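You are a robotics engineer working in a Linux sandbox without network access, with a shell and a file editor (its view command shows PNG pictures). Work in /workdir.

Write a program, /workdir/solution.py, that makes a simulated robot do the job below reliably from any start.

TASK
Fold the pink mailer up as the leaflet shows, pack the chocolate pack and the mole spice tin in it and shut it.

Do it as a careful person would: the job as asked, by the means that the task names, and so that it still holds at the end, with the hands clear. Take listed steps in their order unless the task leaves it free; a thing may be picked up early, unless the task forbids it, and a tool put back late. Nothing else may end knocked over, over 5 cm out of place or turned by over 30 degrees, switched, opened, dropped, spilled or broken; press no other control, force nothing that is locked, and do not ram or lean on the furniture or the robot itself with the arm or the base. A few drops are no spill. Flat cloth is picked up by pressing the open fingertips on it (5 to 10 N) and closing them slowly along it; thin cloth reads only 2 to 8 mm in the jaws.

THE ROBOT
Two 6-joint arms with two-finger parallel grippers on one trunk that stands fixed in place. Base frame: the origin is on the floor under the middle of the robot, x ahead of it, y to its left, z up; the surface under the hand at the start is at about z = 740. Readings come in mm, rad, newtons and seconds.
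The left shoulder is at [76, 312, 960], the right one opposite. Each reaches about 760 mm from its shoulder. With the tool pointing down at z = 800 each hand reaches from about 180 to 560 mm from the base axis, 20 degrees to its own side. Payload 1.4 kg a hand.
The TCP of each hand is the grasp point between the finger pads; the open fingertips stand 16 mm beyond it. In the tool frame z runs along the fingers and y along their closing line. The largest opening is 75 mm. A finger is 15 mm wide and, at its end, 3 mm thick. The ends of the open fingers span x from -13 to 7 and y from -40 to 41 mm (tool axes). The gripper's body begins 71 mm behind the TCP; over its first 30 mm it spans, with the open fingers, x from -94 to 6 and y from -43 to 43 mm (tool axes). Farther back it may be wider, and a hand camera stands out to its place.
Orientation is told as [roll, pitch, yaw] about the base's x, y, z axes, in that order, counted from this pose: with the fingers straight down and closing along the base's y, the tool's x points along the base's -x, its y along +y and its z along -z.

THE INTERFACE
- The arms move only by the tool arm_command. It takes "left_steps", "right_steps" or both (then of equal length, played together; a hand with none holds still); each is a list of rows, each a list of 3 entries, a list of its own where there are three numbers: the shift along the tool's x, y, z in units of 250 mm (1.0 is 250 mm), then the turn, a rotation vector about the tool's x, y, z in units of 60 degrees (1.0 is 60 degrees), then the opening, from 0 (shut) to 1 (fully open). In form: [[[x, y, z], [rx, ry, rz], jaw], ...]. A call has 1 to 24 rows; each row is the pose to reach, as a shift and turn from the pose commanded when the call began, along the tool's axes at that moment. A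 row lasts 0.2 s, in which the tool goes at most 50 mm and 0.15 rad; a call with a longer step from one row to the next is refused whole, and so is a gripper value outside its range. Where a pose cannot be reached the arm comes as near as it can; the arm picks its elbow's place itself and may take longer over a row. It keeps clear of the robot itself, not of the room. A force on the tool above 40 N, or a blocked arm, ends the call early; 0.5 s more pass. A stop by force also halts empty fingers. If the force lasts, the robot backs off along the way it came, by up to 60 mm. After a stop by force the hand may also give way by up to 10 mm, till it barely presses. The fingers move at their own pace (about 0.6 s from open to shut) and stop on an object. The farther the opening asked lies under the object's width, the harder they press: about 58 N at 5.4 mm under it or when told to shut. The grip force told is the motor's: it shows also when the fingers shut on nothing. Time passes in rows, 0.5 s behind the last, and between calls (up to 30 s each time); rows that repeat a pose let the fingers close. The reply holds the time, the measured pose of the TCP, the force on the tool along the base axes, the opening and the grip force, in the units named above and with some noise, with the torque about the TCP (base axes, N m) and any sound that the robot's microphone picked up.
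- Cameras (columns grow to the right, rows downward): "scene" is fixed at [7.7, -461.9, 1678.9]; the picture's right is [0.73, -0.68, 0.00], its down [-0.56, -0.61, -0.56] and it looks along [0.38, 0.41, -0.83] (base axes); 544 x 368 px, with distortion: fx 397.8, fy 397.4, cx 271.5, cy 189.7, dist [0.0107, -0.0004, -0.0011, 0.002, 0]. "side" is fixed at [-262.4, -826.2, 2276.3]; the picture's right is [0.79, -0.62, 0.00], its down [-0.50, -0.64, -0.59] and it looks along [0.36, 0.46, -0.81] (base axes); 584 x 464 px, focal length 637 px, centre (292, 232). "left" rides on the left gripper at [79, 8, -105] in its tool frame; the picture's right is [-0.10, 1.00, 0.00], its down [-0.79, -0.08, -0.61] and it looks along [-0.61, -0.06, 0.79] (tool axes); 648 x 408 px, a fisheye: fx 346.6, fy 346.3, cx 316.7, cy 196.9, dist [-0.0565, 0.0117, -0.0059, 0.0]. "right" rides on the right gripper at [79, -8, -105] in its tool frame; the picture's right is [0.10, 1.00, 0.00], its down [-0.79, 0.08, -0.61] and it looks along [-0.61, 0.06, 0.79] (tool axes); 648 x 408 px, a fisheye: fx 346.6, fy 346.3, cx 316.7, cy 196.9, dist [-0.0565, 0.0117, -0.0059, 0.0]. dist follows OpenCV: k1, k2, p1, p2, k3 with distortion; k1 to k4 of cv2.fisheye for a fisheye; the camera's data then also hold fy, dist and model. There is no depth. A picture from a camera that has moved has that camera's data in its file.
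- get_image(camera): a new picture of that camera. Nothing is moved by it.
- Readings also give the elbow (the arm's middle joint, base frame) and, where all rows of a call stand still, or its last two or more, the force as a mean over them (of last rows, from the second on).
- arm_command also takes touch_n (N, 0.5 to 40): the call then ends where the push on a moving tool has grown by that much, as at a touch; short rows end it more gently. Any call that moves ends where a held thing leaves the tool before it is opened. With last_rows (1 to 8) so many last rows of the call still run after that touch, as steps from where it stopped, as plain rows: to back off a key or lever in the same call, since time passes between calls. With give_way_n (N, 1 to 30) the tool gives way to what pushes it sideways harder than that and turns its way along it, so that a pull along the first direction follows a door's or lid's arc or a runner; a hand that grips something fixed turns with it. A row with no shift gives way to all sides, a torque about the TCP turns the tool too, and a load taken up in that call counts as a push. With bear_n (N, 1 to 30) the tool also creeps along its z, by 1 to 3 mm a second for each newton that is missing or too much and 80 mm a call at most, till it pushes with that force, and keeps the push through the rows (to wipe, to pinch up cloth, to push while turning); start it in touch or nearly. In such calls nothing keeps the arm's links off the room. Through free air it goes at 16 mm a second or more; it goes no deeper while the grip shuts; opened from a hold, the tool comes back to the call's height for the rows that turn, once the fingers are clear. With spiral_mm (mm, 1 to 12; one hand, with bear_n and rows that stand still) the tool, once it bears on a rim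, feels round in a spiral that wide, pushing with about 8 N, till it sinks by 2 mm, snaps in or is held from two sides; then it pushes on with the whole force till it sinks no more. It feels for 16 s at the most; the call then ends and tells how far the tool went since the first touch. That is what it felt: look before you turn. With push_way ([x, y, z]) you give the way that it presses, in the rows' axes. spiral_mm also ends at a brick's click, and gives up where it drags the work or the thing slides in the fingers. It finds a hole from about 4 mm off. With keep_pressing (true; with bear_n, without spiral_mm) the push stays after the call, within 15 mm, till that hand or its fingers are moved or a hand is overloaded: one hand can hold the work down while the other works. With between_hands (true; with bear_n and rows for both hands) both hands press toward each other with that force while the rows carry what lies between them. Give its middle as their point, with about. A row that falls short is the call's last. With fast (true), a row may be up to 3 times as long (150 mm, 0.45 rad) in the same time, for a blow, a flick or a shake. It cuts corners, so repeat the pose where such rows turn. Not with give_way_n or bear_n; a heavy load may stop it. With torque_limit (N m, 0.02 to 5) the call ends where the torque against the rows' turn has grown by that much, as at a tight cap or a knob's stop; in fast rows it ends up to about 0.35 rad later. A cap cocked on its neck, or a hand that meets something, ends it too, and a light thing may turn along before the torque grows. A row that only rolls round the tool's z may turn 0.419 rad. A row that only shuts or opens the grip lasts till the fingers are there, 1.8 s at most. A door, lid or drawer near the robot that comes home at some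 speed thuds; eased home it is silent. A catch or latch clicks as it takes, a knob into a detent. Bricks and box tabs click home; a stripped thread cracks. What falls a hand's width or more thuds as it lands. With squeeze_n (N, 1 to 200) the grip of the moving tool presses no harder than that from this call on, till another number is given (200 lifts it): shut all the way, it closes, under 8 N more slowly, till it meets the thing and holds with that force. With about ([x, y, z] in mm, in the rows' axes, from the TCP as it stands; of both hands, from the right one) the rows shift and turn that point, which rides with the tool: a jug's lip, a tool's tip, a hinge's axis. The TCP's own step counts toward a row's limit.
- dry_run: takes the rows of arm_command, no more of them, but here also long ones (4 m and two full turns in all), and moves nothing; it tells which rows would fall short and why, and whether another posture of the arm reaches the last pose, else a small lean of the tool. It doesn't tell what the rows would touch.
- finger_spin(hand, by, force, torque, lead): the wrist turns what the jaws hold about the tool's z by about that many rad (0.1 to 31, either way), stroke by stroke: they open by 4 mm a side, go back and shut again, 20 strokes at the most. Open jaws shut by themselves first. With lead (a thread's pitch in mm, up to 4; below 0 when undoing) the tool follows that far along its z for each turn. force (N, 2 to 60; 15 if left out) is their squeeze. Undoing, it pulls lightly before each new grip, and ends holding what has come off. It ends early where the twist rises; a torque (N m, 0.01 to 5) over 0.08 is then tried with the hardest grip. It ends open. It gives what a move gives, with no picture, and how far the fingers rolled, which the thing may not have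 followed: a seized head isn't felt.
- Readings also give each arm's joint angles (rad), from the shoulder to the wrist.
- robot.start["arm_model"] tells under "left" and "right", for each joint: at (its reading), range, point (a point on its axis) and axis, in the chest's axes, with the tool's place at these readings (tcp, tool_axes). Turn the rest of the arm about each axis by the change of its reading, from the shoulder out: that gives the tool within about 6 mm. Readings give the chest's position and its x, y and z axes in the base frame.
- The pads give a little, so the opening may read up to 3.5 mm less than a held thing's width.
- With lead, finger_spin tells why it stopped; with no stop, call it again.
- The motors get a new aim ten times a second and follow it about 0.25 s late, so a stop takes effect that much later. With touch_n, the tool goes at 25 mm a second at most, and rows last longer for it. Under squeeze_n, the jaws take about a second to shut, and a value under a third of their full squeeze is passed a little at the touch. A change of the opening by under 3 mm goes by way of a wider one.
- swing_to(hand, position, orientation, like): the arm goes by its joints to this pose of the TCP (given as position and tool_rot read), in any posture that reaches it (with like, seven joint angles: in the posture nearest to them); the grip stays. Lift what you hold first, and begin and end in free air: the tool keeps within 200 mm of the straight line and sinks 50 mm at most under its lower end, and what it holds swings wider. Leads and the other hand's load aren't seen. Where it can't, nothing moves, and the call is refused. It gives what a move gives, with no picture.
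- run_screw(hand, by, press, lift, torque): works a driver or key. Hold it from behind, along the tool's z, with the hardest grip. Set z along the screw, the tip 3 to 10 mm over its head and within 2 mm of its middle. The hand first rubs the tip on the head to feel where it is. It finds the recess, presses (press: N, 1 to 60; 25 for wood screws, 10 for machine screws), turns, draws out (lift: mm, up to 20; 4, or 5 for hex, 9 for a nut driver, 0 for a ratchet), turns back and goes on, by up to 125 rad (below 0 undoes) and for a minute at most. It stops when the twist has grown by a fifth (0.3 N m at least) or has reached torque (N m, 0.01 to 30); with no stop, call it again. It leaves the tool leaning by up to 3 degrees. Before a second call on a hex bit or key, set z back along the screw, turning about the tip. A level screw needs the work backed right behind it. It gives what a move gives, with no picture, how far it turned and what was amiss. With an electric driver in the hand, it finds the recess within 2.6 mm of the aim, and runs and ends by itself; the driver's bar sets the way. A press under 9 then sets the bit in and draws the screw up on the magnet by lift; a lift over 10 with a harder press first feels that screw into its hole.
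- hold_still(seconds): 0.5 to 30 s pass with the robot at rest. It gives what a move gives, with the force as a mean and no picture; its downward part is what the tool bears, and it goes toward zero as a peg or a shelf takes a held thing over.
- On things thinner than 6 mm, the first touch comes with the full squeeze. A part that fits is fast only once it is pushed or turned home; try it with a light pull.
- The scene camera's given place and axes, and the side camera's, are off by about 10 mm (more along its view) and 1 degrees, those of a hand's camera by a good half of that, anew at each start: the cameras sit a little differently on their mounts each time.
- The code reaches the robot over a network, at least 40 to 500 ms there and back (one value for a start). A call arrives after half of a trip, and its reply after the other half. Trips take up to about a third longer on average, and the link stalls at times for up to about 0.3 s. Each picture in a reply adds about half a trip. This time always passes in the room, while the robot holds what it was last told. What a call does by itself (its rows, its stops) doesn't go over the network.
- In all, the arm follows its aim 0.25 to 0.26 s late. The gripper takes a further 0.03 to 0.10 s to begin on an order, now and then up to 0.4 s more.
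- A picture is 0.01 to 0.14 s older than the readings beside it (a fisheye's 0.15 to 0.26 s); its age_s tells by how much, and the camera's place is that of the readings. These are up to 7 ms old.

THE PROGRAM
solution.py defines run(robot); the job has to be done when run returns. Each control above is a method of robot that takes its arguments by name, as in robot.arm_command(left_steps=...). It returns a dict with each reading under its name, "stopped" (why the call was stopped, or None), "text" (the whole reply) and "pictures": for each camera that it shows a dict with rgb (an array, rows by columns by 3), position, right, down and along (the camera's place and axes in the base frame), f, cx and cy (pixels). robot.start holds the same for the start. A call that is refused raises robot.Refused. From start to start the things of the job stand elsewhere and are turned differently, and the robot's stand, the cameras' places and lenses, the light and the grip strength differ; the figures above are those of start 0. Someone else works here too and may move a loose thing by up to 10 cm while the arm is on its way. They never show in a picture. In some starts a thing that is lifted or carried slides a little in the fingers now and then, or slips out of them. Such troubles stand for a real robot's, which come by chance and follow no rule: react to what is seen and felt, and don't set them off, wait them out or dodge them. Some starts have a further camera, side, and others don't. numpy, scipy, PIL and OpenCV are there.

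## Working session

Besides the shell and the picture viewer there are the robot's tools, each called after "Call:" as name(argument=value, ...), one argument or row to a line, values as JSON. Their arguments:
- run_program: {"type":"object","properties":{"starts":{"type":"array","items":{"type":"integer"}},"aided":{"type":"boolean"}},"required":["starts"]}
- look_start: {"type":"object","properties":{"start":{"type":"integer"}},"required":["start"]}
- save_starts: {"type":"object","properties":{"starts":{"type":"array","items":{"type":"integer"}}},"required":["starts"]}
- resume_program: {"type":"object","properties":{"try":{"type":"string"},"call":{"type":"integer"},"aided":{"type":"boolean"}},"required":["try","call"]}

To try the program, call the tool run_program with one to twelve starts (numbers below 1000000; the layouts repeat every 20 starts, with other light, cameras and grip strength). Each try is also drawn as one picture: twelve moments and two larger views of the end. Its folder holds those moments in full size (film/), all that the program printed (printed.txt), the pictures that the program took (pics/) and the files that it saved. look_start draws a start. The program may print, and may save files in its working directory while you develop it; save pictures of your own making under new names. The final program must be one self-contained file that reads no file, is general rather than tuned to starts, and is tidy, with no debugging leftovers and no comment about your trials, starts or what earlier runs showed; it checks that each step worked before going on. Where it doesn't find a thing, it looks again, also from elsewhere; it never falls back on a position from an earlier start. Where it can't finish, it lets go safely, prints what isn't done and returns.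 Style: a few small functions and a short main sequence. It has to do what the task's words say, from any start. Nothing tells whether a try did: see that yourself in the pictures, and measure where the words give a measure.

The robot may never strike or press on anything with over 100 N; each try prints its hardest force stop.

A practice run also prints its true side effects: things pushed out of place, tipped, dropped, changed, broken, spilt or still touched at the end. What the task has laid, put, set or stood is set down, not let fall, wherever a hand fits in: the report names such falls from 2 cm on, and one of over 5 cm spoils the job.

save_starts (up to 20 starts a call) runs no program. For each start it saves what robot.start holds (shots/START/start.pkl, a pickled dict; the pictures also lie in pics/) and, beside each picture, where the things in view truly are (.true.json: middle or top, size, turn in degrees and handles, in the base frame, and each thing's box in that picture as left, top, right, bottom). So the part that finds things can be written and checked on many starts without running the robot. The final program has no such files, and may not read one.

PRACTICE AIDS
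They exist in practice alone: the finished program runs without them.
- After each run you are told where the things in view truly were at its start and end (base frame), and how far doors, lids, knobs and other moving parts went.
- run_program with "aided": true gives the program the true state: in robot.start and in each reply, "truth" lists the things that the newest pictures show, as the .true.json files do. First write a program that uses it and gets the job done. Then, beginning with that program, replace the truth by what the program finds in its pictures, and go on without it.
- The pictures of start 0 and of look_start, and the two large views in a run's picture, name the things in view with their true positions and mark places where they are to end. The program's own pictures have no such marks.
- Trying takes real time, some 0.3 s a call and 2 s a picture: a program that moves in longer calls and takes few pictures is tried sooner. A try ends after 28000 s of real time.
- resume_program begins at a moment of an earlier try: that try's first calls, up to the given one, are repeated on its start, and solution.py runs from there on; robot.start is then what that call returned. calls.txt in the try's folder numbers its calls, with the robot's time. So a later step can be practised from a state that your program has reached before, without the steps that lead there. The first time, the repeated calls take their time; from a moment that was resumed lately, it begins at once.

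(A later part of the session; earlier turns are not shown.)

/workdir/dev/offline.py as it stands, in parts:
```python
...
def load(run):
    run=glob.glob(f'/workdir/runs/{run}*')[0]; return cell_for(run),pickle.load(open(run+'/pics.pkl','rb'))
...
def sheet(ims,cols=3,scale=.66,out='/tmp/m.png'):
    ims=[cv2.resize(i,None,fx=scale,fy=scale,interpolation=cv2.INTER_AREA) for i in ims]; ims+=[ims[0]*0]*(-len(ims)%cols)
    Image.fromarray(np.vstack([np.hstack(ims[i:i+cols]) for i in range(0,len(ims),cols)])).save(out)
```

```bash
cd /workdir; cat dev/harness.py dev/full.py dev/k.py dev/ed.py dev/scan.py sum.sh lg.sh build.sh; cat dev/mock2.py; cat dev/offline.py
```

```text
"""dev wrapper round prog.py: logs every call with the truth, keeps pictures and states"""
import sys,pickle,time,traceback,os
sys.path.insert(0,'/workdir')
import numpy as np, prog
from prog import *
F=lambda v,n=0:','.join(f'{x+1e-9:.{n}f}' for x in v).replace('-0,','0,')
NAMES={'front':'front wall','back':'back wall','lid':'lid','flap':'tuck flap'}
for s_ in ('left','right'):
    for a_,b_ in (('front ear','front ear'),('back ear','back ear'),('wing','lid wing'),('outer','outer wall'),('rim','wall top'),('inner','inner wall')): NAMES[s_+' '+a_]=s_+' '+b_
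SHORT={n:(''.join(w[0] for w in t.split()).upper() if ' ' in t else t) for n,t in NAMES.items()}
class Log:
    def __init__(s): s.out=open('out.txt','w'); s.truth={}; s.shown={}; s.calls=0; s.pics=[]; s.t0=time.time(); s.cpu0=time.process_time(); s.t=0; s.gauge=None; s.cell=None; s.cheat=False
    def say(s,*a): print(*a,file=s.out,flush=True)
    def note(s,r):
        s.seen={t['name'].replace('pink mailer ',''):t for t in r.get('truth',[])}; s.truth.update(s.seen); s.t=r.get('t',s.t)
    def true_place(s):
        m=s.truth.get('pink mailer')
        if m is None: return None
        P=on_table((*m['centre'][:2],m['yaw']+90))
        if s.gauge is not None: P=s.gauge@P
        return vec(P[0,3],P[1,3],np.degrees(np.arctan2(P[1,0],P[0,0])))
    def true_angles(s): return {n:s.truth[t]['now'] for n,t in NAMES.items() if t in s.truth}
    def changes(s):
        now={SHORT[n]:f'{a:.0f}'.replace('-0','0') for n,a in s.true_angles().items()}
        if s.true_place() is not None and s.cell is not None:
            P=inv(on_table(s.cell.box.place))@on_table(s.true_place()); now['box']=F([P[0,3],P[1,3],np.degrees(np.arctan2(P[1,0],P[0,0]))])+(f"/t{s.truth['pink mailer']['tilt']}" if s.truth['pink mailer']['tilt'] else '')
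        for k,n in (('choc','chocolate pack'),('tin','mole spice tin')):
            if n in s.truth: now[k]=F(s.truth[n]['centre'])
        o=' '.join(f'{k}={v}' for k,v in now.items() if s.shown.get(k,'0')!=v); s.shown.update(now); return o
    def where(s):
        st=[f.name for f in traceback.extract_stack() if f.filename.endswith('prog.py') and f.name not in('call','play','go','<lambda>','<listcomp>','<genexpr>','run','ensure')]
        return '>'.join(st[-2:])
    def mark(s,name):
        c=s.cell; robot,pics=c.robot,c.pictures; c.robot=None; c.pictures=[]; c.reply={k:v for k,v in c.reply.items() if k!='pictures'}
        pickle.dump(dict(cell=c,calls=s.calls,truth=s.truth,gauge=s.gauge),open(f'{s.calls}.state','wb')); c.robot=robot; c.pictures=pics
        s.say(f'MARK {name} call={s.calls} t={s.t:.0f} real={time.time()-s.t0:.0f} cpu={time.process_time()-s.cpu0:.0f}')
log=None
def wrap(owner,name):
    def deco(f):
        old=getattr(owner,name); setattr(owner,name,lambda *a,**k:f(old,*a,**k))
    return deco
@wrap(Cell,'call')
def _(old,c,control,**kw):
    try: r=old(c,control,**kw)
    except Setback as e: log.calls+=1; log.say('REFUSED',control,str(e)[:300]); raise
    log.calls+=1; log.note(r); log.cell=c
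    extra=[l[:170] for l in r['text'].split('\n') if not l.startswith(('t:','left_','right_','chest','left joints','right joints','stops so far','taken'))]
    if extra: log.say('  EXTRA',extra)
    if control=='get_image':
        d={k:v for k,v in r['pictures'][kw['camera']].items() if k!='rgb'}; d['png']=cv2.imencode('.png',r['pictures'][kw['camera']]['rgb'])[1]
        log.pics.append(dict(cam=kw['camera'],data=d,reply={k:v for k,v in c.reply.items() if k!='pictures'},where=log.where(),call=log.calls,place=log.true_place(),angles=log.true_angles(),box=c.box.state.copy(),
            items={n:log.truth.get(n) for n in('chocolate pack','mole spice tin')},cal={h.name:(h.arm.errors.copy(),h.arm.mount.copy()) for h in c.hands}))
    if control=='hold_still': log.say(' dwell',log.changes())
    return r
@wrap(Cell,'play')
def _(old,c,**kw):
    act=[h for h in c.hands if h.rows]; w=log.where()
    try: old(c,**kw)
    finally:
        o=[]
        for h in act:
            a=h.aim(); p,R=h.local(h.joints(),h.opening()); f=np.array(c.reply[h.name+'_wrist_force'])@h.box_frame()[:3,:3]
            o.append(f"{h.name[0]} {F(p,1)} e {F(a.p+h.bias-p)} r{norm(turn_of(a.R.T@R)):.0f} F {F(f)} j{h.opening():.0f}"+(f" b {F(h.bias)}" if h.bias.any() else ''))
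        for h in c.hands:
            f=norm(c.reply[h.name+'_wrist_force'])
            if h not in act and f>30: o.append(f'({h.name[0]} F{f:.0f})')
        log.say(f'{log.calls} {w}:',' | '.join(o),log.changes())
@wrap(prog,'refine')
def _(old,pictures,box,spread,*a,**k):
    r=old(pictures,box,spread,*a,**k); log.quality=r[2]; log.fit=r[0]
    if not np.any(spread): log.say(f'  sight {pictures[0].hand.name[0]} q={r[2]:.2f} box {F(box.place)} cam {F(shift_between(pictures[0].pose,r[1][0]),1)}')
    return r
@wrap(Cell,'measure')
def _(old,c,*a,**k):
    t=time.process_time(); ok=old(c,*a,**k); b=log.fit; T=log.true_angles(); tp=log.true_place()
    log.say(f'  SEE q={log.quality:.2f} cpu={time.process_time()-t:.1f} at {F(b.place,1)}',f'err {F(b.place-tp,1)}' if tp is not None else '',' '.join(f'{SHORT[n]}={b[n]:.0f}'+(f'({b[n]-T[n]:+.0f})' if n in T and abs(b[n]-T[n])>=1.5 else '') for n in NAMES if abs(b[n])>2 or abs(T.get(n,0))>2))
    if log.cheat and tp is not None and (not ok or np.abs(b.place-tp).max()>3 or max(abs(b[n]-T[n]) for n in T)>6):
        c.box=Box(np.r_[tp,b.state[3:]]).folded(T); log.say('  CHEAT'); return True
    return ok
@wrap(prog,'calibrate')
def _(old,c,views):
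    old(c,views); m=fit_arms(c); log.gauge=None; tp=log.true_place()
    log.say('  CAL miss',F(m,1),'place',F(c.box.place,1),'true',tp)
    for h in c.hands: log.say('  ',h.name,F(h.arm.errors,1),'mount',F(shift_between(h.arm.told_mount,h.arm.mount),1))
    if tp is not None: log.gauge=on_table(c.box.place)@inv(on_table(tp))
@wrap(prog,'attempt')
def _(old,c,action,*hopes):
    n=[f for f in traceback.extract_stack() if f.filename.endswith('prog.py')][-1]
    fr=sys._getframe(2); log.mark(fr.f_locals.get('what',n.name)); return old(c,action,*hopes)
@wrap(Cell,'back_off')
def _(old,c):
    e=sys.exc_info()[1]; log.say('SETBACK',str(e)[:200],[f.name for f in traceback.extract_tb(e.__traceback__) if f.filename.endswith('prog.py')][1:6] if e else ''); old(c)
@wrap(prog,'find_thing')
def _(old,p,thing,floor=0):
    r=old(p,thing,floor); t=log.truth.get({'c':'chocolate pack','s':'mole spice tin'}[thing.name[0]])
    if 'note' not in log.where():
        tp=None if t is None else carried(np.eye(4) if log.gauge is None else log.gauge,vec(*t['centre']))
        log.say('  FIND',thing.name,None if r is None else F(r),'true',None if t is None else F([*tp,t['yaw'],t.get('tilt',0)]))
    return r
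def session(robot,body,state=None,cheat=False):
    global log
    log=Log(); log.cheat=cheat; log.note(robot.start)
    try:
        if state:
            st=pickle.load(open('/workdir/runs/'+state+'.state','rb')); c=st['cell']; c.robot=robot; log.calls=st['calls']; log.truth={**st['truth'],**log.truth}; log.gauge=st['gauge']
        else:
            pickle.dump({k:(v if k!='pictures' else {n:{a:b for a,b in p.items() if a!='rgb'} for n,p in v.items()}) for k,v in robot.start.items()},open('start.pkl','wb')); c=Cell(robot)
        log.cell=c; body(c)
    except Exception as e:
        log.say('END',repr(e),[f'{f.name}:{f.lineno}' for f in traceback.extract_tb(e.__traceback__)][1:])
    log.say(f'FIN t={log.t:.0f} real={time.time()-log.t0:.0f} cpu={time.process_time()-log.cpu0:.0f} clock={time.strftime("%H:%M:%S")}')
    pickle.dump(log.pics,open('pics.pkl','wb'))
def mark(name): log.mark(name)
import sys; sys.path.insert(0,'/workdir/dev')
from harness import *
import prog as P, harness as H
def body(c):
    P.prepare(c); P.fold_walls(c); P.fold_all_ears(c)
    for h in c.hands: P.fold_side(h)
    P.pack_things(c); P.close_lid(c); mark('end')
def run(robot): session(robot,body,cheat=True)
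import sys; sys.path.insert(0,'/workdir/dev')
from mock2 import *
import prog as P
Hand.level=property(lambda s:0.,lambda s,v:None); Hand.bear=lambda s:s.wait(1)
m,c=make(0); only=sys.argv[1:]
def ensure(hand,step,what,goals,x=408,tries=4):
    c.box=Box(np.r_[x,0,0,c.box.state[3:]])
    if not only or step.__name__ in only:
        c.rest()
        try: step(hand,0)
        except Exception as e: traceback.print_exc(limit=-3)
    c.box=c.box.folded({n:h for n,(_,h) in goals.items()})
    if not only or step.__name__ in only: c.look(); m.report(step.__name__+' '+hand.name[0])
P.ensure=ensure; P.attempt=lambda c,a,*h:None
P.fold_walls(c); P.fold_all_ears(c)
for h in c.hands: P.fold_side(h)
P.close_lid(c)
def sub(f,a,b):
    f='/workdir/src/'+{'a':'a_core','b':'b_vision','c':'c_cell','d':'d_moves','e':'e_folds','f':'f_things','z':'z_main'}[f]+'.py'
    s=open(f).read(); assert a in s,(f,a); open(f,'w').write(s.replace(a,b,1))
def between(f,a,b,new):
    f='/workdir/src/'+{'a':'a_core','b':'b_vision','c':'c_cell','d':'d_moves','e':'e_folds','f':'f_things','z':'z_main'}[f]+'.py'
    s=open(f).read(); i=s.index(a); j=s.index(b,i) if b else len(s); open(f,'w').write(s[:i]+new+s[j:])
"""which box places let a step's poses be reached: least joint margin / body gap, with real calibrations"""
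import sys,glob; sys.path.insert(0,'/workdir/dev')
from mock2 import *
CAL=[]
for s in (2,5,3):
    c=pickle.load(open(sorted(glob.glob(f'/workdir/runs/068_start{s}/*.state'),key=lambda f:int(f.split('/')[-1][:-6]))[-1],'rb'))['cell']; CAL.append((s,[h.arm.errors for h in c.hands]))
CORN=np.concatenate([v[0] for k,v in parts(75).items() if k in('cam','rail','motor')])
def trial(step,angles,place,cal,side='left'):
    m=Mock(cal[0]); c=Cell(m); c.box=flat_box(place).folded(angles); worst=[99,99,'','']
    for h,e in zip(c.hands,cal[1]): h.arm.errors=e
    def play(**k):
        for h in c.hands:
            for r in h.rows[::2]+h.rows[-1:]:
                mg=np.minimum(r.q-h.arm.limits[0],h.arm.limits[1]-r.q)
                if mg.min()<worst[0]: worst[0],worst[2]=mg.min(),f'{h.name[0]}J{mg.argmin()+1}'
                W=carried(h.arm.chain(r.q)[0],CORN); b=np.maximum(W[:,0]-170,W[:,2]-845).min()
                if b<worst[1]: worst[1],worst[3]=b,h.name[0]
            h.rows=[]; P=h.arm.chain(h.last.q)[0]; m.q[h.name]=h.last.q; m.put(h.name,P,h.last.jaw)
        c.reply=dict(m.last)
    c.play=play; c.rest(); worst[:]=99,99,'',''
    try: step(getattr(c,side),0)
    except Setback as e: return (-99,worst[1],'far:'+'>'.join(f'{f.name}:{f.lineno}' for f in traceback.extract_tb(e.__traceback__)[1:] if f.name not in("to","solve","joints_for")),worst[3])
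    return worst
def scan(step,angles,xs,side='left',yaws=(-4,4)):
    o=[]
    for x in xs:
        R=[trial(step,angles,(x,0,yaw),cal,side) for yaw in yaws for cal in CAL[:2]]; a=min(R,key=lambda r:r[0]); b=min(R,key=lambda r:r[1])
        o.append(f'{x}: {a[2]} {a[0]:.0f} body {b[3]}{b[1]:.0f}')
    print(step.__name__,side[0],' | '.join(o))
#!/bin/bash
# sum.sh RUN [pattern]: the key lines of each start's log
for d in /workdir/runs/$1*; do echo "### $(basename $d)"; grep -E "${2:-MARK|SEE|CHEAT|SETBACK|END|FIN|TOUCH|REFUSED|click}" $d/out.txt | sed -E 's/ real=[0-9]+ cpu=[0-9]+$//; s/cpu=[0-9.]+ at/at/' | awk '/^MARK/{printf "%s", substr($0,6); next}{print}' | cut -c1-${3:-190}; done
#!/bin/bash
# lg.sh RUN_startS FROM-pattern [lines] [skip-pattern]
grep -v sight /workdir/runs/$1/out.txt | awk "/$2/{p=1} p" | grep -vE "${4:-look>rest|>release}" | sed -E 's/ b [-0-9,]+//; s/cpu=[0-9.]+ //; s/ real=.*//; s/the force on the tool passed its limit at (4.) N.*/F\1/' | cut -c1-170 | head -${3:-40}
#!/bin/bash
cd /workdir; cat src/[a-z]_*.py > prog.py
"""kinematic stand-in for prog.py: reach, row length, body limit, clearance and swept area"""
import sys,pickle,os,traceback; sys.path.insert(0,'/workdir'); sys.path.insert(0,'/workdir/dev')
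import prog
from prog import *
from scipy.spatial import ConvexHull
from functools import lru_cache
np.set_printoptions(precision=1,suppress=True,linewidth=170)
def bx(x0,x1,y0,y1,z0,z1): return [(x,y,z) for x in (x0,x1) for y in (y0,y1) for z in (z0,z1)]
@lru_cache(None)
def parts(j):
    sec=lambda z,x0,t,s:[(x,s*(j/2+y),z) for x in (x0,7) for y in (0,t)]
    P={}
    for s,n in ((1,'+'),(-1,'-')):
        P['tip'+n]=sec(17,-8,2.5,s)+sec(-13,-22,6.3,s); P['fing'+n]=sec(-13,-22,6.3,s)+sec(-53,-62,23,s)+sec(-69,-66,23,s)
    P['rack']=bx(-66,6,-43,43,-71,-58); P['rail']=bx(-94,6,-43,43,-101,-71); P['motor']=bx(-76,-12,-32,32,-200,-101)
    P['cam']=bx(62,100,-26,26,-125,-90); P['stalk']=bx(0,80,-8,8,-125,-105)
    o={}
    for k,v in P.items():
        v=np.array(v,float); w=np.random.default_rng(0).dirichlet(np.ones(len(v))*.12,120)@v; o[k]=(v,ConvexHull(v).equations,np.r_[v,w])
    return o
FILL={}
for n,p in PANELS.items():
    lo,hi=p.corners.min(0),p.corners.max(0); g=[(x,y,1.5) for x in np.arange(lo[0],hi[0],6) for y in np.arange(lo[1],hi[1],6) if p.holds((x,y))]
    FILL[n]=np.r_[p.points,p.points+3.5*p.ways*(np.arange(len(p.points))%1==0)[:,None]*0,g]
class Mock:
    class Refused(Exception): pass
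    def __init__(s,start=0):
        s.start=pickle.load(open(f'/workdir/shots/{start}/start.pkl','rb')); s.last={k:v for k,v in s.start.items() if k!='pictures'}; s.last.update(text='',stopped=None)
        s.arm={h:Arm(s.start,h) for h in('left','right')}; s.cmd={h:read_pose(s.start,h) for h in s.arm}; s.q={h:s.arm[h].home for h in s.arm}; s.rows=0; s.calls=0; s.pics=0; s.cell=None; s.bad={}; s.low=[]
    def put(s,h,P,j):
        s.cmd[h]=P; s.q[h]=q=s.arm[h].solve(P,s.q[h]); qq=np.zeros(7); qq[JOINTS]=np.radians(q)
        s.last.update({h+'_position':P[:3,3].tolist(),h+'_tool_rot':Rotation.from_matrix(P[:3,:3]@FINGERS_DOWN).as_euler('xyz').tolist(),h+'_joint angles':qq.tolist(),h+'_opening':j})
    def arm_command(s,squeeze_n=None,touch_n=None,**kw):
        for h in s.arm:
            P0=s.cmd[h]
            for d,r,j in kw.get(h+'_steps',[]):
                P=P0@shifted(np.r_[np.array(d)*250,np.array(r)*60]); e=shift_between(s.cmd[h],P)
                if norm(e[:3])>50 or norm(e[3:])>8.59: raise s.Refused('row too long')
                s.put(h,P,j*75)
        s.rows+=max(len(v) for v in kw.values())+3.5; s.calls+=1
        return dict(s.last)
    def swing_to(s,**k): return dict(s.last)
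    def hold_still(s,seconds): s.rows+=seconds*5; return dict(s.last)
    def flag(s,w,k,v): s.bad.setdefault(w,{}); s.bad[w][k]=min(v,s.bad[w].get(k,1e9))
    def check(s,c):
        w='>'.join([f.name for f in traceback.extract_stack() if f.filename.endswith('prog.py') and f.name not in('play','go','<lambda>')][:3])
        fr=c.box.frames(); B=on_table(c.box.place); pts={n:carried(B@fr[n],FILL[n]) for n in PANELS}; N=max(len(h.rows) for h in c.hands)
        for i in range(N):
            T={}
            for h in c.hands:
                r=h.rows[i] if i<len(h.rows) else h.last; T[h]=(h.arm.true_pose(r.q),parts(int(r.jaw/3)*3),r)
            for h,(P,pp,r) in T.items():
                if i>=len(h.rows): continue
                m=np.minimum(r.q-h.arm.limits[0],h.arm.limits[1]-r.q); n=h.name[0]
                if m.min()<4: s.flag(w,f'{n}J{m.argmin()+1}',m.min())
                I=inv(P); Po,po,_=T[h.other]; other=carried(I@Po,np.concatenate([v[2] for v in po.values()])); loc={k:carried(I,v) for k,v in pts.items()}
                for k,(v,E,cloud) in pp.items():
                    W=carried(P,cloud); s.low.append(W[W[:,2]<TABLE+25,:2]); sd=lambda X:(X@E[:,:3].T+E[:,3]).max(1).min()
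                    if W[:,2].min()-TABLE<2 and k[:3]!='tip': s.flag(w,f'{n}{k}/table',W[:,2].min()-TABLE)
                    b=np.maximum(W[:,0]-170,W[:,2]-845).min()
                    if b<5: s.flag(w,f'{n}{k}/body',b)
                    far=(W[:,0]-(W[:,2]-TABLE)*.5).max()
                    if far>615: s.flag(w,f'{n}{k}/leaflet',625-far)
                    if sd(other)<8: s.flag(w,f'{n}{k}/other',sd(other))
                    if k[:3]=='tip': continue
                    for pn,X in loc.items():
                        if sd(X)<4: s.flag(w,f"{n}{k}/{pn}"+(("@%d,%d,%d"%tuple(h.local(r.q,r.jaw)[0])) if os.environ.get("AT") else ""),sd(X)-1.5)
    def report(s,tag=''):
        print(f'== {tag} t={s.rows/5:.0f} calls={s.calls}')
        for w,d in s.bad.items(): print('  ',w,' '.join(f'{k}:{v:.0f}' for k,v in sorted(d.items(),key=lambda kv:kv[1])[:9]))
        s.bad={}
def make(start=0):
    m=Mock(start); c=Cell(m); old=Cell.play
    def play(**k): m.check(c); old(c,**k)
    c.play=play
    def measure(hands,hopes,*a):
        if hopes: c.box=c.box.folded(hopes[0])
        return True
    c.measure=measure; c.picture=lambda h:None
    return m,c
"""rebuilds Picture objects from a run's pics.pkl"""
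import sys,pickle,glob; sys.path.insert(0,'/workdir'); sys.path.insert(0,'/workdir/dev')
from prog import *
from PIL import Image
np.set_printoptions(precision=1,suppress=True,linewidth=170)
class Dummy:
    class Refused(Exception): pass
    def __init__(s,start): s.start=start
def cell_for(run):
    n=int(run.split('start')[1]); d=glob.glob(f'/workdir/runs/*_start{n}/start.pkl')
    return Cell(Dummy(pickle.load(open(sorted(d)[-1],'rb'))))
def load(run):
    run=glob.glob(f'/workdir/runs/{run}*')[0]; return cell_for(run),pickle.load(open(run+'/pics.pkl','rb'))
def picture(c,e,cal=None):
    c.reply=e['reply']
    for h in c.hands: h.arm.errors,h.arm.mount=(cal or e['cal'])[h.name]
    return Picture(getattr(c,e['cam']),{**e['data'],'rgb':cv2.imdecode(e['data']['png'],1)})
def overlay(p,box,camera=None,reach=3):
    camera=p.pose if camera is None else camera; im=np.clip(p.rgb,0,255).astype(np.uint8).copy(); pts,_,half=box.seen_from(camera); lab=p.render(pts,half)[0]
    e=cv2.morphologyEx(lab,cv2.MORPH_GRADIENT,np.ones((2,2)))>0; im[e]=(im[e]*.4+vec(0,150,150)).astype(np.uint8)
    for x,y in p.match(box,camera,reach)[2]: cv2.circle(im,(int(x+.5),int(y+.5)),1,(0,0,255),-1)
    return im
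def grey(a): return np.repeat(np.clip(a*255,0,255).astype(np.uint8)[...,None],3,2)
def sheet(ims,cols=3,scale=.66,out='/tmp/m.png'):
    ims=[cv2.resize(i,None,fx=scale,fy=scale,interpolation=cv2.INTER_AREA) for i in ims]; ims+=[ims[0]*0]*(-len(ims)%cols)
    Image.fromarray(np.vstack([np.hstack(ims[i:i+cols]) for i in range(0,len(ims),cols)])).save(out)
```

```bash
cd /workdir; ./lg.sh 069_start15 'MARK roll the left side' 70; echo; ./lg.sh 069_start2 'MARK roll the left side' 50
```

```text
MARK roll the left side over call=296 t=521
297 roll_side>hold: r -9.9,12.1,-0.4 e 5,0,4 r1 F -4,4,27 j0 box=-1,0,-0
298 roll_side>hold: r -9.7,12.0,-0.2 e 5,0,4 r1 F -5,4,27 j0 box=0,0,-0
299 roll_side>swing_back_wall: l 120.6,67.4,59.8 e 1,1,-2 r0 F -6,-1,3 j0 
300 swing_back_wall>fold: l 99.4,67.8,76.8 e 2,0,0 r1 F -6,-1,3 j0 
301 swing_back_wall>fold: l 74.6,67.8,87.5 e 1,0,1 r0 F 2,1,-0 j0 BW=78
302 swing_back_wall>fold: l 60.0,68.8,88.1 e -12,-1,4 r5 F 3,-1,2 j0 BW=84 lid=-1 LOW=6 box=-2,1,2
303 swing_back_wall>fold: l 56.1,69.6,87.9 e -8,-2,4 r3 F 5,1,3 j0 lid=-2 box=-3,1,3
 dwell 
305 swing_back_wall>fold: l 91.1,67.5,78.8 e 2,1,2 r1 F 6,1,-2 j0 
306 roll_side>swing_back_wall: l 38.3,224.8,107.0 e 2,0,3 r1 F 4,1,-1 j0 
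307 roll_side>swing_front_wall: l -88.5,70.4,41.8 e 5,0,1 r1 F 0,0,2 j0 
308 swing_front_wall>fold: l -70.8,71.2,48.9 e 0,-1,1 r1 F -1,0,-3 j0 FW=90
309 swing_front_wall>fold: l -66.1,70.9,49.6 e 10,-1,3 r3 F -7,3,-4 j0 FW=93 LOW=5 box=-2,1,2
310 swing_front_wall>fold: l -52.8,72.7,48.9 e 2,-3,4 r1 F -6,4,4 j0 BW=83 lid=-1 box=5,-1,-2
311 swing_front_wall>fold: l -51.5,72.5,49.2 e 0,-2,4 r1 F -5,7,-2 j0 box=6,-1,-2
 dwell 
313 swing_front_wall>fold: l -56.4,73.7,51.1 e -7,-4,1 r2 F 0,0,1 j0 FW=89
314 roll_side>swing_front_wall: l -45.7,185.2,95.9 e -4,-5,4 r2 F -1,0,-1 j0 
315 attempt>roll_side: l -11.1,199.1,13.7 e -4,-9,2 r2 F 0,16,4 j0 LOW=0 LWT=24 LIW=4
316 attempt>roll_side: l -12.1,179.4,34.8 e -3,-1,3 r1 F 3,3,-2 j0 LOW=16 LWT=25 box=7,-2,-3
317 attempt>roll_side: l -16.7,165.4,60.3 e 2,1,-1 r1 F 2,1,-3 j0 LOW=29 LWT=26
318 attempt>roll_side: l -18.2,149.1,80.1 e 3,2,-2 r1 F 3,2,-3 j0 LOW=41 LWT=29 LIW=5
319 attempt>roll_side: l -18.5,127.0,89.8 e 3,1,-1 r1 F 2,2,-2 j0 LFE=86 LOW=54 LWT=31 LIW=6 box=7,-1,-3
320 attempt>roll_side: l -16.9,105.1,97.2 e 2,1,-1 r0 F -4,2,2 j16 FW=88 LFE=87 LOW=69 LWT=29 LIW=5
321 attempt>roll_side: l -14.3,86.3,91.7 e -1,-1,3 r0 F -3,2,3 j66 LFE=88 LOW=81 LWT=30
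322 attempt>roll_side: l -12.4,71.2,80.6 e -3,-5,3 r1 F 0,3,4 j49 LFE=90 LOW=90 LWT=41 LIW=8
323 attempt>roll_side: l -13.1,63.4,77.4 e -2,-3,3 r1 F 2,3,2 j43 LBE=91 LWT=58 LIW=9
324 attempt>roll_side: l -15.0,53.7,64.0 e 0,0,1 r0 F -2,0,3 j48 LBE=90 LWT=84 LIW=10
325 attempt>roll_side: l -14.0,55.1,52.3 e -1,1,-0 r1 F 0,1,2 j42 LWT=90 LIW=27
326 attempt>roll_side: l -12.0,59.7,41.9 e -3,0,-1 r1 F -1,-1,2 j34 BW=84 LWT=91 LIW=45
327 attempt>roll_side: l -12.2,62.9,33.9 e -3,1,-3 r1 F -2,1,2 j28 LIW=59
328 attempt>roll_side: l -14.5,64.3,28.1 e 0,1,-1 r0 F 0,0,2 j26 LIW=65
329 attempt>roll_side: l -14.2,77.6,25.6 e -1,1,-2 r1 F -3,3,3 j23 LBE=89 LIW=70
330 attempt>roll_side: l -13.1,84.1,28.9 e -2,1,3 r0 F 7,-3,-7 j9 LBE=90 LWT=70 LIW=110
  EXTRA ['heard: click']
331 attempt>roll_side: l -13.7,86.3,12.3 e -1,-1,2 r1 F -1,2,19 j9 LWT=86 LIW=95
332 attempt>roll_side: l -39.6,86.1,82.8 e 0,-1,2 r0 F 0,0,-2 j30 LFE=89 LBE=89 LWT=85 LIW=94
  SEE q=0.65 at 419.7,-1.8,-3.0 err 1.9,0.3,0.5 FW=85(-3) BW=83 LFE=87(-3) LBE=89 LLW=12 LOW=89 LWT=85 LIW=96 RFE=90 RBE=88(-2) RLW=3(+3)
MARK fold_side call=336 t=582
337 seat_side>hold_rim: l -7.9,84.8,83.1 e -7,1,-5 r2 F -2,3,8 j0 lid=1 LLW=9 box=-3,-17,1/t5
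338 hold_rim>settle: l -8.9,84.6,74.4 e -6,1,-3 r2 F 0,1,3 j0 BW=83 LLW=8 box=-2,-17,1/t11
339 hold_rim>settle: l -5.5,84.1,70.7 e -13,2,-3 r3 F 6,1,5 j0 LLW=7 box=-2,-17,1/t12
340 hold_rim>settle: l -9.7,85.1,71.2 e -13,3,-4 r3 F 6,2,6 j0 box=-2,-17,1/t11
341 hold_rim>settle: l -12.6,85.7,70.9 e -14,2,-3 r4 F 4,1,7 j0 box=-2,-18,2/t10
342 seat_side>hold_rim: l -27.4,111.1,39.2 e 0,-23,23 r7 F 1,0,2 j0 box=-20,-32,9/t27
  SEE q=0.74 at 398.4,-29.6,-0.0 err 0.9,0.4,0.5 FW=88 BW=83 LFE=87(-3) LBE=89 LLW=7 LOW=89 LWT=87(+2) LIW=96 RFE=91 RBE=90
MARK make_room call=346 t=594
347 attempt>drag: l -14.2,90.4,61.0 e -1,-5,5 r2 F -2,1,2 j0 | r -9.2,121.4,4.7 e 1,1,-0 r1 F 0,0,11 j0 LBE=90 LLW=-2 RBE=99 RLW=-6 box=-23,-9,-11/t4
348 attempt>drag: l -0.6,130.0,54.7 e -5,-15,10 r4 F -2,0,0 j0 | r 2.5,88.7,4.7 e -1,4,0 r1 F -2,4,7 j0 b 0,0,0 LLW=6 RBE=97 RLW=-10 box=-7,22,-12/t2
349 attempt>drag: l 0.5,118.7,52.6 e -12,-22,12 r6 F 5,7,1 j0 | r 1.9,92.8,4.9 e -2,4,-0 r1 F 3,1,7 j0 b -1,4,0 LLW=12 RBE=98 RLW=-12 box=-3,18,-15/t2
350 attempt>drag: l -8.7,105.5,110.2 e 0,-1,2 r0 F 1,0,-2 j0 | r -7.3,137.6,62.1 e 0,0,3 r0 F 1,0,-2 j0 LLW=8 RBE=90 RLW=-2 box=-6,-15,-12
  SEE q=0.77 at 403.5,-15.2,-11.3 err 1.8,-0.2,0.2 FW=88 BW=81(-2) LFE=87(-3) LBE=89 LLW=9 LOW=89 LWT=87(+2) LIW=96 RFE=90 RBE=90
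MARK make_room call=353 t=607
354 attempt>drag: l -14.9,90.5,60.2 e 0,-5,6 r2 F 0,0,1 j0 | r -8.2,121.9,3.6 e 0,0,1 r0 F 1,0,11 j0 LLW=5 box=9,-7,-6
355 attempt>drag: l -39.6,106.9,54.7 e 10,-10,10 r3 F 5,0,-2 j0 | r 19.2,105.2,4.3 e -2,0,1 r1 F -4,3,5 j0 b 0,0,0 RLW=-1 box=26,8,-3
356 attempt>drag: l -31.3,99.9,55.5 e 13,-15,9 r4 F -6,3,3 j0 | r 19.4,104.7,4.4 e -4,1,1 r1 F 2,0,5 j0 b -2,0,0 LFE=90 LBE=91 LIW=95 box=27,8,-3
357 attempt>drag: l -17.0,104.6,112.8 e 1,-1,3 r1 F 0,0,-2 j0 | r -6.2,137.1,62.3 e 0,0,2 r0 F 1,-1,-3 j0 LFE=89 LBE=90 box=24,-13,-14
  SEE q=0.76 at 433.0,-14.0,-14.1 err 1.3,-0.8,-0.6 FW=88 BW=82(-2) LFE=87(-2) LBE=89 LLW=6 LOW=89 LWT=86 LIW=95 RFE=91 RBE=89
MARK make_room call=360 t=620
361 attempt>drag: l -14.9,91.4,59.0 e 0,-6,7 r2 F -6,0,0 j0 | r -8.3,122.8,3.9 e 0,-1,1 r0 F -2,2,8 j0 box=9,-6,-6
362 attempt>drag: l -73.6,94.1,55.4 e 11,-7,9 r3 F 6,1,-3 j0 | r -5.9,110.4,3.9 e 0,2,0 r1 F -2,5,7 j0 b 0,0,-0 box=4,5,-2
363 attempt>drag: l -63.2,87.1,57.8 e 13,-9,6 r4 F -5,2,1 j0 | r -5.4,110.9,4.3 e 0,5,-0 r1 F 1,1,6 j0 b 0,3,-0 FW=89
364 attempt>drag: l -15.5,101.2,116.0 e 0,0,2 r1 F 3,-1,-1 j0 | r -7.7,134.7,61.9 e 0,1,2 r0 F 3,-1,-2 j0 box=30,-10,-17
  SEE q=0.78 at 440.0,-10.9,-16.3 err 2.2,-0.6,0.2 FW=88 BW=81(-2) LFE=87(-2) LBE=89 LLW=6 LOW=89 LWT=85 LIW=95 RFE=91 RBE=90
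MARK make_room call=367 t=634
368 attempt>drag: l -13.3,90.3,58.7 e -2,-5,7 r2 F 1,0,1 j0 | r -8.5,122.1,3.6 e 0,0,1 r0 F -1,1,9 j0 box=9,-6,-7
369 attempt>drag: l -81.4,86.1,55.4 e 9,-7,9 r3 F 6,1,-2 j0 | r -7.2,113.5,4.4 e 0,4,0 r1 F -2,3,5 j0 b 0,0,-0 box=-18,1,7
370 attempt>drag: l -76.6,82.1,56.2 e 15,-11,8 r5 F -5,4,2 j0 | r -5.8,116.4,4.5 e -1,7,-0 r1 F 2,0,4 j0 b 0,5,-0 LFE=90 LBE=91 ROW=1 box=-15,-2,6/t1
371 attempt>drag: l -19.9,105.1,113.2 e 1,-1,3 r1 F 2,-1,-1 j0 | r -5.6,137.7,61.6 e -1,-2,3 r0 F 0,0,-3 j0 LFE=89 LBE=89 ROW=0 box=17,-11,-10

MARK roll the left side over call=296 t=538
297 roll_side>hold: r -8.9,14.9,-0.7 e 4,-3,4 r1 F -4,4,27 j0 box=-1,-2,-0
298 roll_side>hold: r -8.7,14.6,0.2 e 4,-3,4 r1 F -3,5,25 j0 
299 roll_side>swing_back_wall: l 123.0,67.6,56.9 e 0,0,-0 r1 F -5,0,2 j0 box=-1,-1,-0
300 swing_back_wall>fold: l 103.4,67.3,74.2 e 1,1,0 r1 F 5,1,-3 j0 BW=68
301 swing_back_wall>fold: l 80.3,68.3,87.8 e 2,0,-1 r0 F -6,-2,2 j0 BW=75 LLW=12
302 swing_back_wall>fold: l 65.6,68.5,88.9 e -9,-1,3 r3 F 11,0,0 j0 BW=83
303 swing_back_wall>fold: l 56.9,69.7,85.6 e -9,-2,6 r4 F 5,1,2 j0 BW=84 lid=-2 LOW=8 box=-3,-1,3
304 swing_back_wall>fold: l 53.4,70.0,86.1 e -5,-2,6 r3 F 14,4,0 j0 BW=85 lid=-3 box=-5,-1,4
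 dwell 
306 swing_back_wall>fold: l 90.8,66.0,78.7 e 3,2,3 r1 F 2,1,-1 j0 BW=84 lid=-1
307 roll_side>swing_back_wall: l 38.2,224.9,107.3 e 2,0,3 r1 F 3,1,-3 j0 
308 roll_side>swing_front_wall: l -88.0,69.5,41.9 e 5,0,1 r1 F -1,1,2 j0 
309 swing_front_wall>fold: l -71.0,70.6,48.6 e 0,-1,2 r1 F -3,1,-5 j0 FW=93 box=-5,0,4
310 swing_front_wall>fold: l -64.7,72.4,49.2 e 9,-2,4 r3 F -9,5,-1 j0 box=-2,0,3
311 swing_front_wall>fold: l -53.5,72.9,48.6 e 2,-3,4 r1 F -10,7,5 j0 BW=83 box=5,-1,-1
312 swing_front_wall>fold: l -50.4,72.5,48.9 e -1,-2,4 r1 F -9,8,3 j0 box=7,-2,-2
 dwell 
314 swing_front_wall>fold: l -56.0,72.8,50.5 e -7,-3,2 r3 F 0,0,2 j0 FW=88
315 roll_side>swing_front_wall: l -45.4,184.5,97.8 e -5,-4,2 r2 F -2,-2,-1 j0 FW=87
316 attempt>roll_side: l -10.2,192.9,13.5 e -5,-3,3 r2 F 0,0,-2 j0 LOW=9
317 attempt>roll_side: l -12.5,178.9,36.9 e -3,0,1 r1 F 4,1,-4 j0 LOW=16 LWT=27 LIW=3
318 attempt>roll_side: l -16.9,166.1,60.5 e 2,1,-1 r1 F 2,1,-2 j0 LOW=28 LWT=31 LIW=4
319 attempt>roll_side: l -17.6,148.5,79.2 e 3,3,-2 r1 F 3,2,-3 j0 LOW=38 LWT=37 LIW=6
320 attempt>roll_side: l -17.3,127.1,89.9 e 2,1,-1 r1 F 1,2,-1 j0 LOW=51 LWT=39 LIW=7
321 attempt>roll_side: l -15.1,105.3,96.5 e 0,1,-1 r0 F -3,1,3 j16 LOW=67 LWT=36 LIW=6
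322 attempt>roll_side: l -14.8,86.3,92.2 e 0,-1,3 r1 F -2,2,2 j66 LFE=88 LOW=80
323 attempt>roll_side: l -13.3,70.5,80.6 e -2,-4,3 r1 F 1,3,3 j49 LFE=90 LOW=90 LWT=48 LIW=8 box=7,-1,-2
324 attempt>roll_side: l -13.7,62.1,77.7 e -1,-2,2 r1 F -3,3,3 j43 LWT=60 LIW=9
325 attempt>roll_side: l -14.9,54.1,63.4 e 0,0,2 r0 F 0,0,4 j48 LBE=92 LWT=87 LIW=10
326 attempt>roll_side: l -13.8,57.0,51.9 e -1,-1,0 r0 F -4,1,4 j42 LWT=90 LIW=30
327 attempt>roll_side: l -11.9,60.9,41.7 e -3,-2,-1 r1 F -1,1,2 j33 BW=84 LFE=89 LBE=89 LOW=89 LWT=92 LIW=47
328 attempt>roll_side: l -12.4,63.2,32.3 e -3,0,-2 r1 F 0,0,2 j29 LLW=11 LIW=60
329 attempt>roll_side: l -13.4,64.8,28.8 e -2,0,-2 r1 F -1,1,3 j26 LIW=64
330 attempt>roll_side: l -12.8,78.7,26.4 e -2,0,-2 r1 F -2,4,2 j23 LWT=90 LIW=73
331 attempt>roll_side: l -12.7,84.9,29.0 e -2,0,3 r1 F 0,0,-9 j9 LFE=90 LBE=90 LOW=90 LWT=69 LIW=111
  EXTRA ['stopped in row 9 (left hand): F41
332 attempt>roll_side: l -13.0,87.3,26.3 e -2,-2,-12 r2 F -4,3,17 j9 lid=-2 LWT=70 LIW=110
333 attempt>roll_side: l -44.3,87.2,76.6 e 4,-2,8 r2 F 0,1,-3 j29 LWT=69 LIW=109
  SEE q=0.76 at 420.2,-0.0,-2.7 err 0.6,0.4,0.4 FW=87 BW=81(-3) lid=3(+4) LFE=87 LBE=91(+4) LLW=14(+3) LOW=52 LWT=40(-9) LIW=74(+10) RFE=91(+2) RBE=93(-4) RLW=5(+5)
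  CHEAT
MARK make_room call=339 t=603
340 attempt>drag: l -8.4,124.1,7.7 e 0,-2,-3 r0 F -4,3,16 j0 | r -7.9,124.3,4.1 e 0,-2,0 r1 F 1,2,12 j0 BW=83 LOW=0 LWT=48 LIW=104 RFE=111 RBE=96 box=2,-31,1
341 attempt>drag: l -12.2,124.1,7.1 e -14,-3,-1 r3 F 6,3,11 j0 | r -10.8,123.9,4.1 e -2,-1,1 r1 F 5,3,11 j0 b 0,0,1 FW=86 LWT=46 LIW=107
342 attempt>drag: l -23.7,123.1,7.2 e -19,-5,-1 r5 F 7,6,12 j0 | r -13.0,123.9,4.0 e -3,-3,1 r1 F 4,4,11 j0 b -3,-2,1 LWT=47 LIW=106 RFE=112 box=-3,-31,3
343 attempt>drag: l -5.7,138.3,63.9 e 0,0,3 r1 F 1,-1,-2 j0 | r -7.8,138.4,61.8 e 0,0,2 r0 F -2,-1,-1 j0 LOW=13 LWT=52 LIW=64 RFE=89 box=4,-32,-0
  SEE q=0.66 at 412.7,-32.0,0.3 err 0.7,0.3,0.4 FW=85 BW=81(-2) LFE=87 LBE=89(+2) LLW=11 LOW=51(+38) LWT=45(-7) LIW=61(-3) RFE=89 RBE=97 RLW=2(+2)
  CHEAT
MARK make_room call=346 t=617
347 attempt>drag: l -7.9,121.1,8.0 e 0,1,-4 r0 F -1,3,19 j0 | r -8.5,122.1,4.5 e 0,0,0 r0 F -3,2,8 j0 LOW=0 LWT=79 LIW=104 box=0,1,0
```

```bash
cd /workdir; grep -n "def " dev/fold.py; sed -n '/def roll3/,/^def /p;/def hold_rim/,/^def /p' dev/fold.py; ls runs | tail -15; ls runs/069_start15; ls runs/069_start15/film
```

```text
3:def press(h,u,v,R,force=25,top=40):
6:def lift(h,z=60):
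8:def trailing(h,R,d): h.finger=-np.sign(R[:,1]@d)
9:def scoop(h,hinge,r,R,top,pre=5,back=7):
18:def elastic(a): return np.interp(a,[0,25,46,82,129],[0,24,29,45,58])
21:    def __init__(s,at,e0,e1,k): s.at=A(*at); s.e0=e0; s.e1=e1; s.k=k
22:    def way(s,a): return cs(a)[0]*s.e0+cs(a)[1]*s.e1
23:    def point(s,a,r,off=0): return s.at+r*s.way(a)-off*s.way(a+90)
24:    def polar(s,p,off=0):
27:def swing(h,c,r,off,rest,a0,a1,R1=None,step=8,radial=0,drag=1.5,share=.8,chunk=0,jaw=None):
39:def rod(hd,ln): return Rz(hd+90)@ori(0,ln,-90)
40:def dwell(b,t):
43:def reframe(b,x,y,yaw):
47:def truth_frame(b):
49:def drag(b,x,y,yaw,N=7,v=122):
61:def fold_ear(h,s,top=142,z=15,r=34):
71:def chain(a,b,r,off=0):
75:def scoop_side(h,u=-25,top=40,pre=4,back=7):
82:def roll_side(h,u=-18,fwd=14):
97:def front_wall(b,top=160):
108:def nudge_back(h,top=97):
113:def roll2(h,u=-15,fwd=25,keys2=None):
127:def nudge_front(h,top=100):
132:def roll3(h,u=-15):
139:def onlid(v,s,off=0): return HINGE+LIDUP@A(off,v,s)
140:def grab_lid(h,v=-10):
143:def drop_lid(h):
145:def fold_wing(h,top=145,r=42):
153:def way(a): return cs(a)[0]*U+cs(a)[1]*Z
154:def onflap(L,phi,r,v=0): return LH+99.6*way(L)+r*way(L+phi)+v*V
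155:def standoff(R,n): return 1.5+max(-n@R@A(x,y,0) for x in (-11,4) for y in (-2.5,2.5))
156:def back_up(h):
158:def prefold(h,top=85,L1=84,v=15,r=25):
171:def tuck(h,r=38,v=10):
173:    def pose(L,phi,f):
178:def hold_rim(h,u=-15,N=25):
180:def tuck(h,r=38,v=-30):
182:    def pose(L,phi,f):
187:def fork(L,phi,a=25,r=40,v=30,gap=0,lean=50):
194:def tuck(h):
196:    def pose(L,phi,gap,f1,f2): return (*fork(L,phi,gap=gap),-f1*way(L-90)-f2*way(L+phi-90))
200:def shut(h):
def roll3(h,u=-15):
    roll2(h,u,keys2=[((54,70),40,None,(0,-5)),((54,60),38,None,(0,-7)),((58,44),24,None,(3,-5)),((65,27),6,None,(3,-3))])
    h.finger=0; h.relax(); h.go(A(u,79,24),Ry(-25)@ori(0,0,-90),23,O); h.show('straddle')
    h.via([(A(u,82,26.5),None,17),(A(u,84,29),None,12.5),(A(u,85,31),None,8.3),A(u,85,32)]); h.show('shut'); h.b.say(h.b.last[h.name+'_gripper_force'])
    h.via([(A(u,85,28),None,None,-18*Z),A(u,85,14)],step=3); h.show('slid')
    h.go(h.at(),None,None,O); h.go(None,None,30,O); h.go(A(u-25,85,85)); h.show('up')
LIDUP=Ry(-7); HINGE=A(59,0,64)
def onlid(v,s,off=0): return HINGE+LIDUP@A(off,v,s)
def hold_rim(h,u=-15,N=25):
    h.finger=0; R=ori(0,28,-90); h.via([(A(u,150,100),R,0,O),A(u,87,78)]); h.settle(A(u,85.5,71),tol=(3,.8,1)); h.via([A(u,85.5,66),(None,None,None,-N*Z)],step=3); h.show('rim')
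def tuck(h,r=38,v=-30):
066_start17
066_start2
066_start3
068_start0
068_start12
068_start15
068_start2
068_start3
068_start5
069_start1
069_start12
069_start15
069_start2
069_start7
069_start9
114.state
135.state
142.state
163.state
170.state
192.state
210.state
217.state
247.state
277.state
289.state
296.state
336.state
34.state
346.state
353.state
360.state
367.state
374.state
381.state
388.state
395.state
50.state
66.state
73.state
calls.txt
film
film.png
out.txt
pics
pics.pkl
printed.txt
solution.py
start.pkl
00_0s.png
01_24s.png
02_61s.png
03_85s.png
04_124s.png
05_157s.png
06_220s.png
07_283s.png
08_392s.png
09_487s.png
10_634s.png
11_694s.png
```

```bash
cd /workdir; python3 - <<'E'
import sys; sys.path.insert(0,'dev')
from offline import *
ims=[]
for run,calls in (('069_start15',(335,336)),('069_start2',(338,339))):
    c,P=load(run)
    for e in P:
        if e['call'] in calls: ims.append(cv2.imdecode(e['data']['png'],1))
print(len(ims)); sheet(ims,2,1.0)
E
for s in 1 7 9 12; do echo "## $s"; ./lg.sh 069_start$s 'MARK roll the left side' 45 | grep -E "roll_side: l|click|SEE" | tail -9; done
```

```text
4
## 1
325 attempt>roll_side: l -12.5,60.4,41.2 e -2,-1,-1 r1 F 1,0,1 j34 LFE=89 LBE=89 LOW=88 LWT=93 LIW=45
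326 attempt>roll_side: l -12.6,63.6,32.6 e -2,0,-2 r1 F 0,0,3 j28 LBE=90 LOW=89 LWT=94 LIW=59
327 attempt>roll_side: l -13.4,65.7,28.1 e -2,-1,-1 r1 F -1,0,3 j25 LIW=64
328 attempt>roll_side: l -12.6,78.8,25.6 e -2,0,-2 r1 F -4,3,4 j22 LWT=93 LIW=69
329 attempt>roll_side: l -13.7,85.7,27.7 e -1,-1,4 r0 F 4,-2,-10 j9 LFE=90 LOW=90 LWT=69 LIW=111 box=8,0,-1
  EXTRA ['heard: click']
330 attempt>roll_side: l -17.5,89.2,15.3 e 3,-4,-1 r1 F -6,3,31 j9 LWT=91 LIW=90 box=7,0,-1
331 attempt>roll_side: l -39.1,85.1,84.5 e -1,0,0 r1 F 0,0,-3 j30 LFE=89 LBE=89 LIW=88 box=8,0,-1
  SEE q=0.75 at 423.7,3.7,-2.3 err 1.0,1.1,0.0 FW=86 BW=83(-2) LFE=88 LBE=91 LLW=13(+2) LOW=90 LWT=84(-7) LIW=96(+7) RFE=91 RBE=95(-3)
## 7
365 attempt>roll_side: l -11.5,61.7,40.9 e -4,-2,-0 r1 F -3,1,3 j32 BW=84 LWT=92 LIW=48
366 attempt>roll_side: l -13.4,63.0,31.9 e -2,1,-1 r1 F -2,1,2 j28 LBE=89 LIW=60
367 attempt>roll_side: l -14.6,63.1,27.5 e 0,2,-1 r0 F -3,1,2 j30 LFE=89 LOW=89 LIW=62
368 attempt>roll_side: l -13.8,78.5,25.7 e -1,0,-2 r0 F -3,4,2 j22 FW=89 LFE=90 LBE=90 LOW=90 LIW=70
369 attempt>roll_side: l -13.7,85.3,28.3 e -1,0,4 r1 F 4,-2,-9 j9 LWT=69 LIW=111 box=6,-1,-2
  EXTRA ['heard: click']
370 attempt>roll_side: l -18.0,89.3,17.2 e 3,-4,-3 r2 F -7,4,35 j9 LWT=84 LIW=97 box=6,0,-2
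371 attempt>roll_side: l -40.8,84.1,83.2 e 1,1,2 r0 F 0,0,-2 j30 LFE=89 LBE=89 LWT=86 LIW=93
  SEE q=0.58 at 421.4,-0.7,-1.8 err -0.3,-0.3,0.1 FW=76(-13) BW=82(-3) lid=2(+4) TF=-4(-3) LFE=90 LBE=88 LLW=11 LOW=90 LWT=83(-3) LIW=96(+3) RFE=95(-3) RBE=101 RLW=2(+2)
## 9
340 attempt>roll_side: l -13.4,59.1,41.0 e -2,0,-0 r1 F -1,1,1 j37 LFE=89 LBE=90 LOW=89 LWT=90 LIW=46
341 attempt>roll_side: l -13.0,62.8,32.9 e -2,1,-2 r1 F -2,1,4 j31 BW=84 LBE=89 LWT=91 LIW=58
342 attempt>roll_side: l -13.8,64.9,29.0 e -1,0,-2 r1 F -1,2,4 j26 LWT=92 LIW=64
343 attempt>roll_side: l -13.1,78.6,25.9 e -2,0,-2 r1 F -2,3,3 j24 LOW=90 LWT=90 LIW=70
344 attempt>roll_side: l -13.8,85.1,29.0 e -1,0,3 r1 F 4,-2,-8 j9 LFE=90 LBE=90 LWT=70 LIW=110 box=7,0,-1
  EXTRA ['heard: click']
345 attempt>roll_side: l -17.6,88.2,16.7 e 3,-3,-3 r2 F -5,3,31 j9 LWT=91 LIW=90
346 attempt>roll_side: l -39.9,85.6,84.0 e 0,-1,1 r0 F 2,-1,-2 j30 LFE=89 LBE=89 LWT=90 LIW=89
  SEE q=0.78 at 424.1,4.0,-2.9 err -0.1,-0.2,-0.9 FW=88 BW=82(-2) lid=2(+3) TF=-3(-3) LFE=91(+2) LBE=91 LLW=13(+2) LOW=89 LWT=84(-6) LIW=96(+7) RFE=89 RBE=85(-3)
## 12
322 attempt>roll_side: l -13.3,59.6,41.7 e -2,0,-1 r0 F 2,-1,1 j34 BW=84 LFE=89 LBE=91 LWT=91 LIW=46
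323 attempt>roll_side: l -12.6,64.7,32.2 e -2,-1,-2 r1 F -2,1,4 j26 LBE=89 LOW=89 LWT=92 LIW=61
324 attempt>roll_side: l -14.3,66.6,27.8 e -1,-2,-1 r0 F 1,-1,2 j24 LBE=90 LIW=66
325 attempt>roll_side: l -14.6,76.8,25.6 e 0,2,-2 r1 F -2,3,2 j23 LBE=89 LIW=68
326 attempt>roll_side: l -15.2,84.2,28.8 e 0,1,3 r0 F 1,-2,-8 j9 LFE=90 LBE=90 LOW=90 LWT=68 LIW=112 box=6,-1,-0
  EXTRA ['heard: click']
327 attempt>roll_side: l -16.2,85.2,11.4 e 1,0,3 r1 F 0,0,13 j9 LWT=85 LIW=95
328 attempt>roll_side: l -41.8,84.7,84.1 e 2,0,1 r0 F 0,2,-2 j30 LFE=89 LBE=89
  SEE q=0.74 at 417.4,-0.2,-1.2 err 0.7,0.0,-0.7 FW=86 BW=81(-2) lid=3(+5) TF=-4(-3) LFE=91(+2) LBE=91(+2) LLW=12(+2) LOW=87(-2) LWT=77(-8) LIW=96 RFE=90 RBE=94(-3)
```

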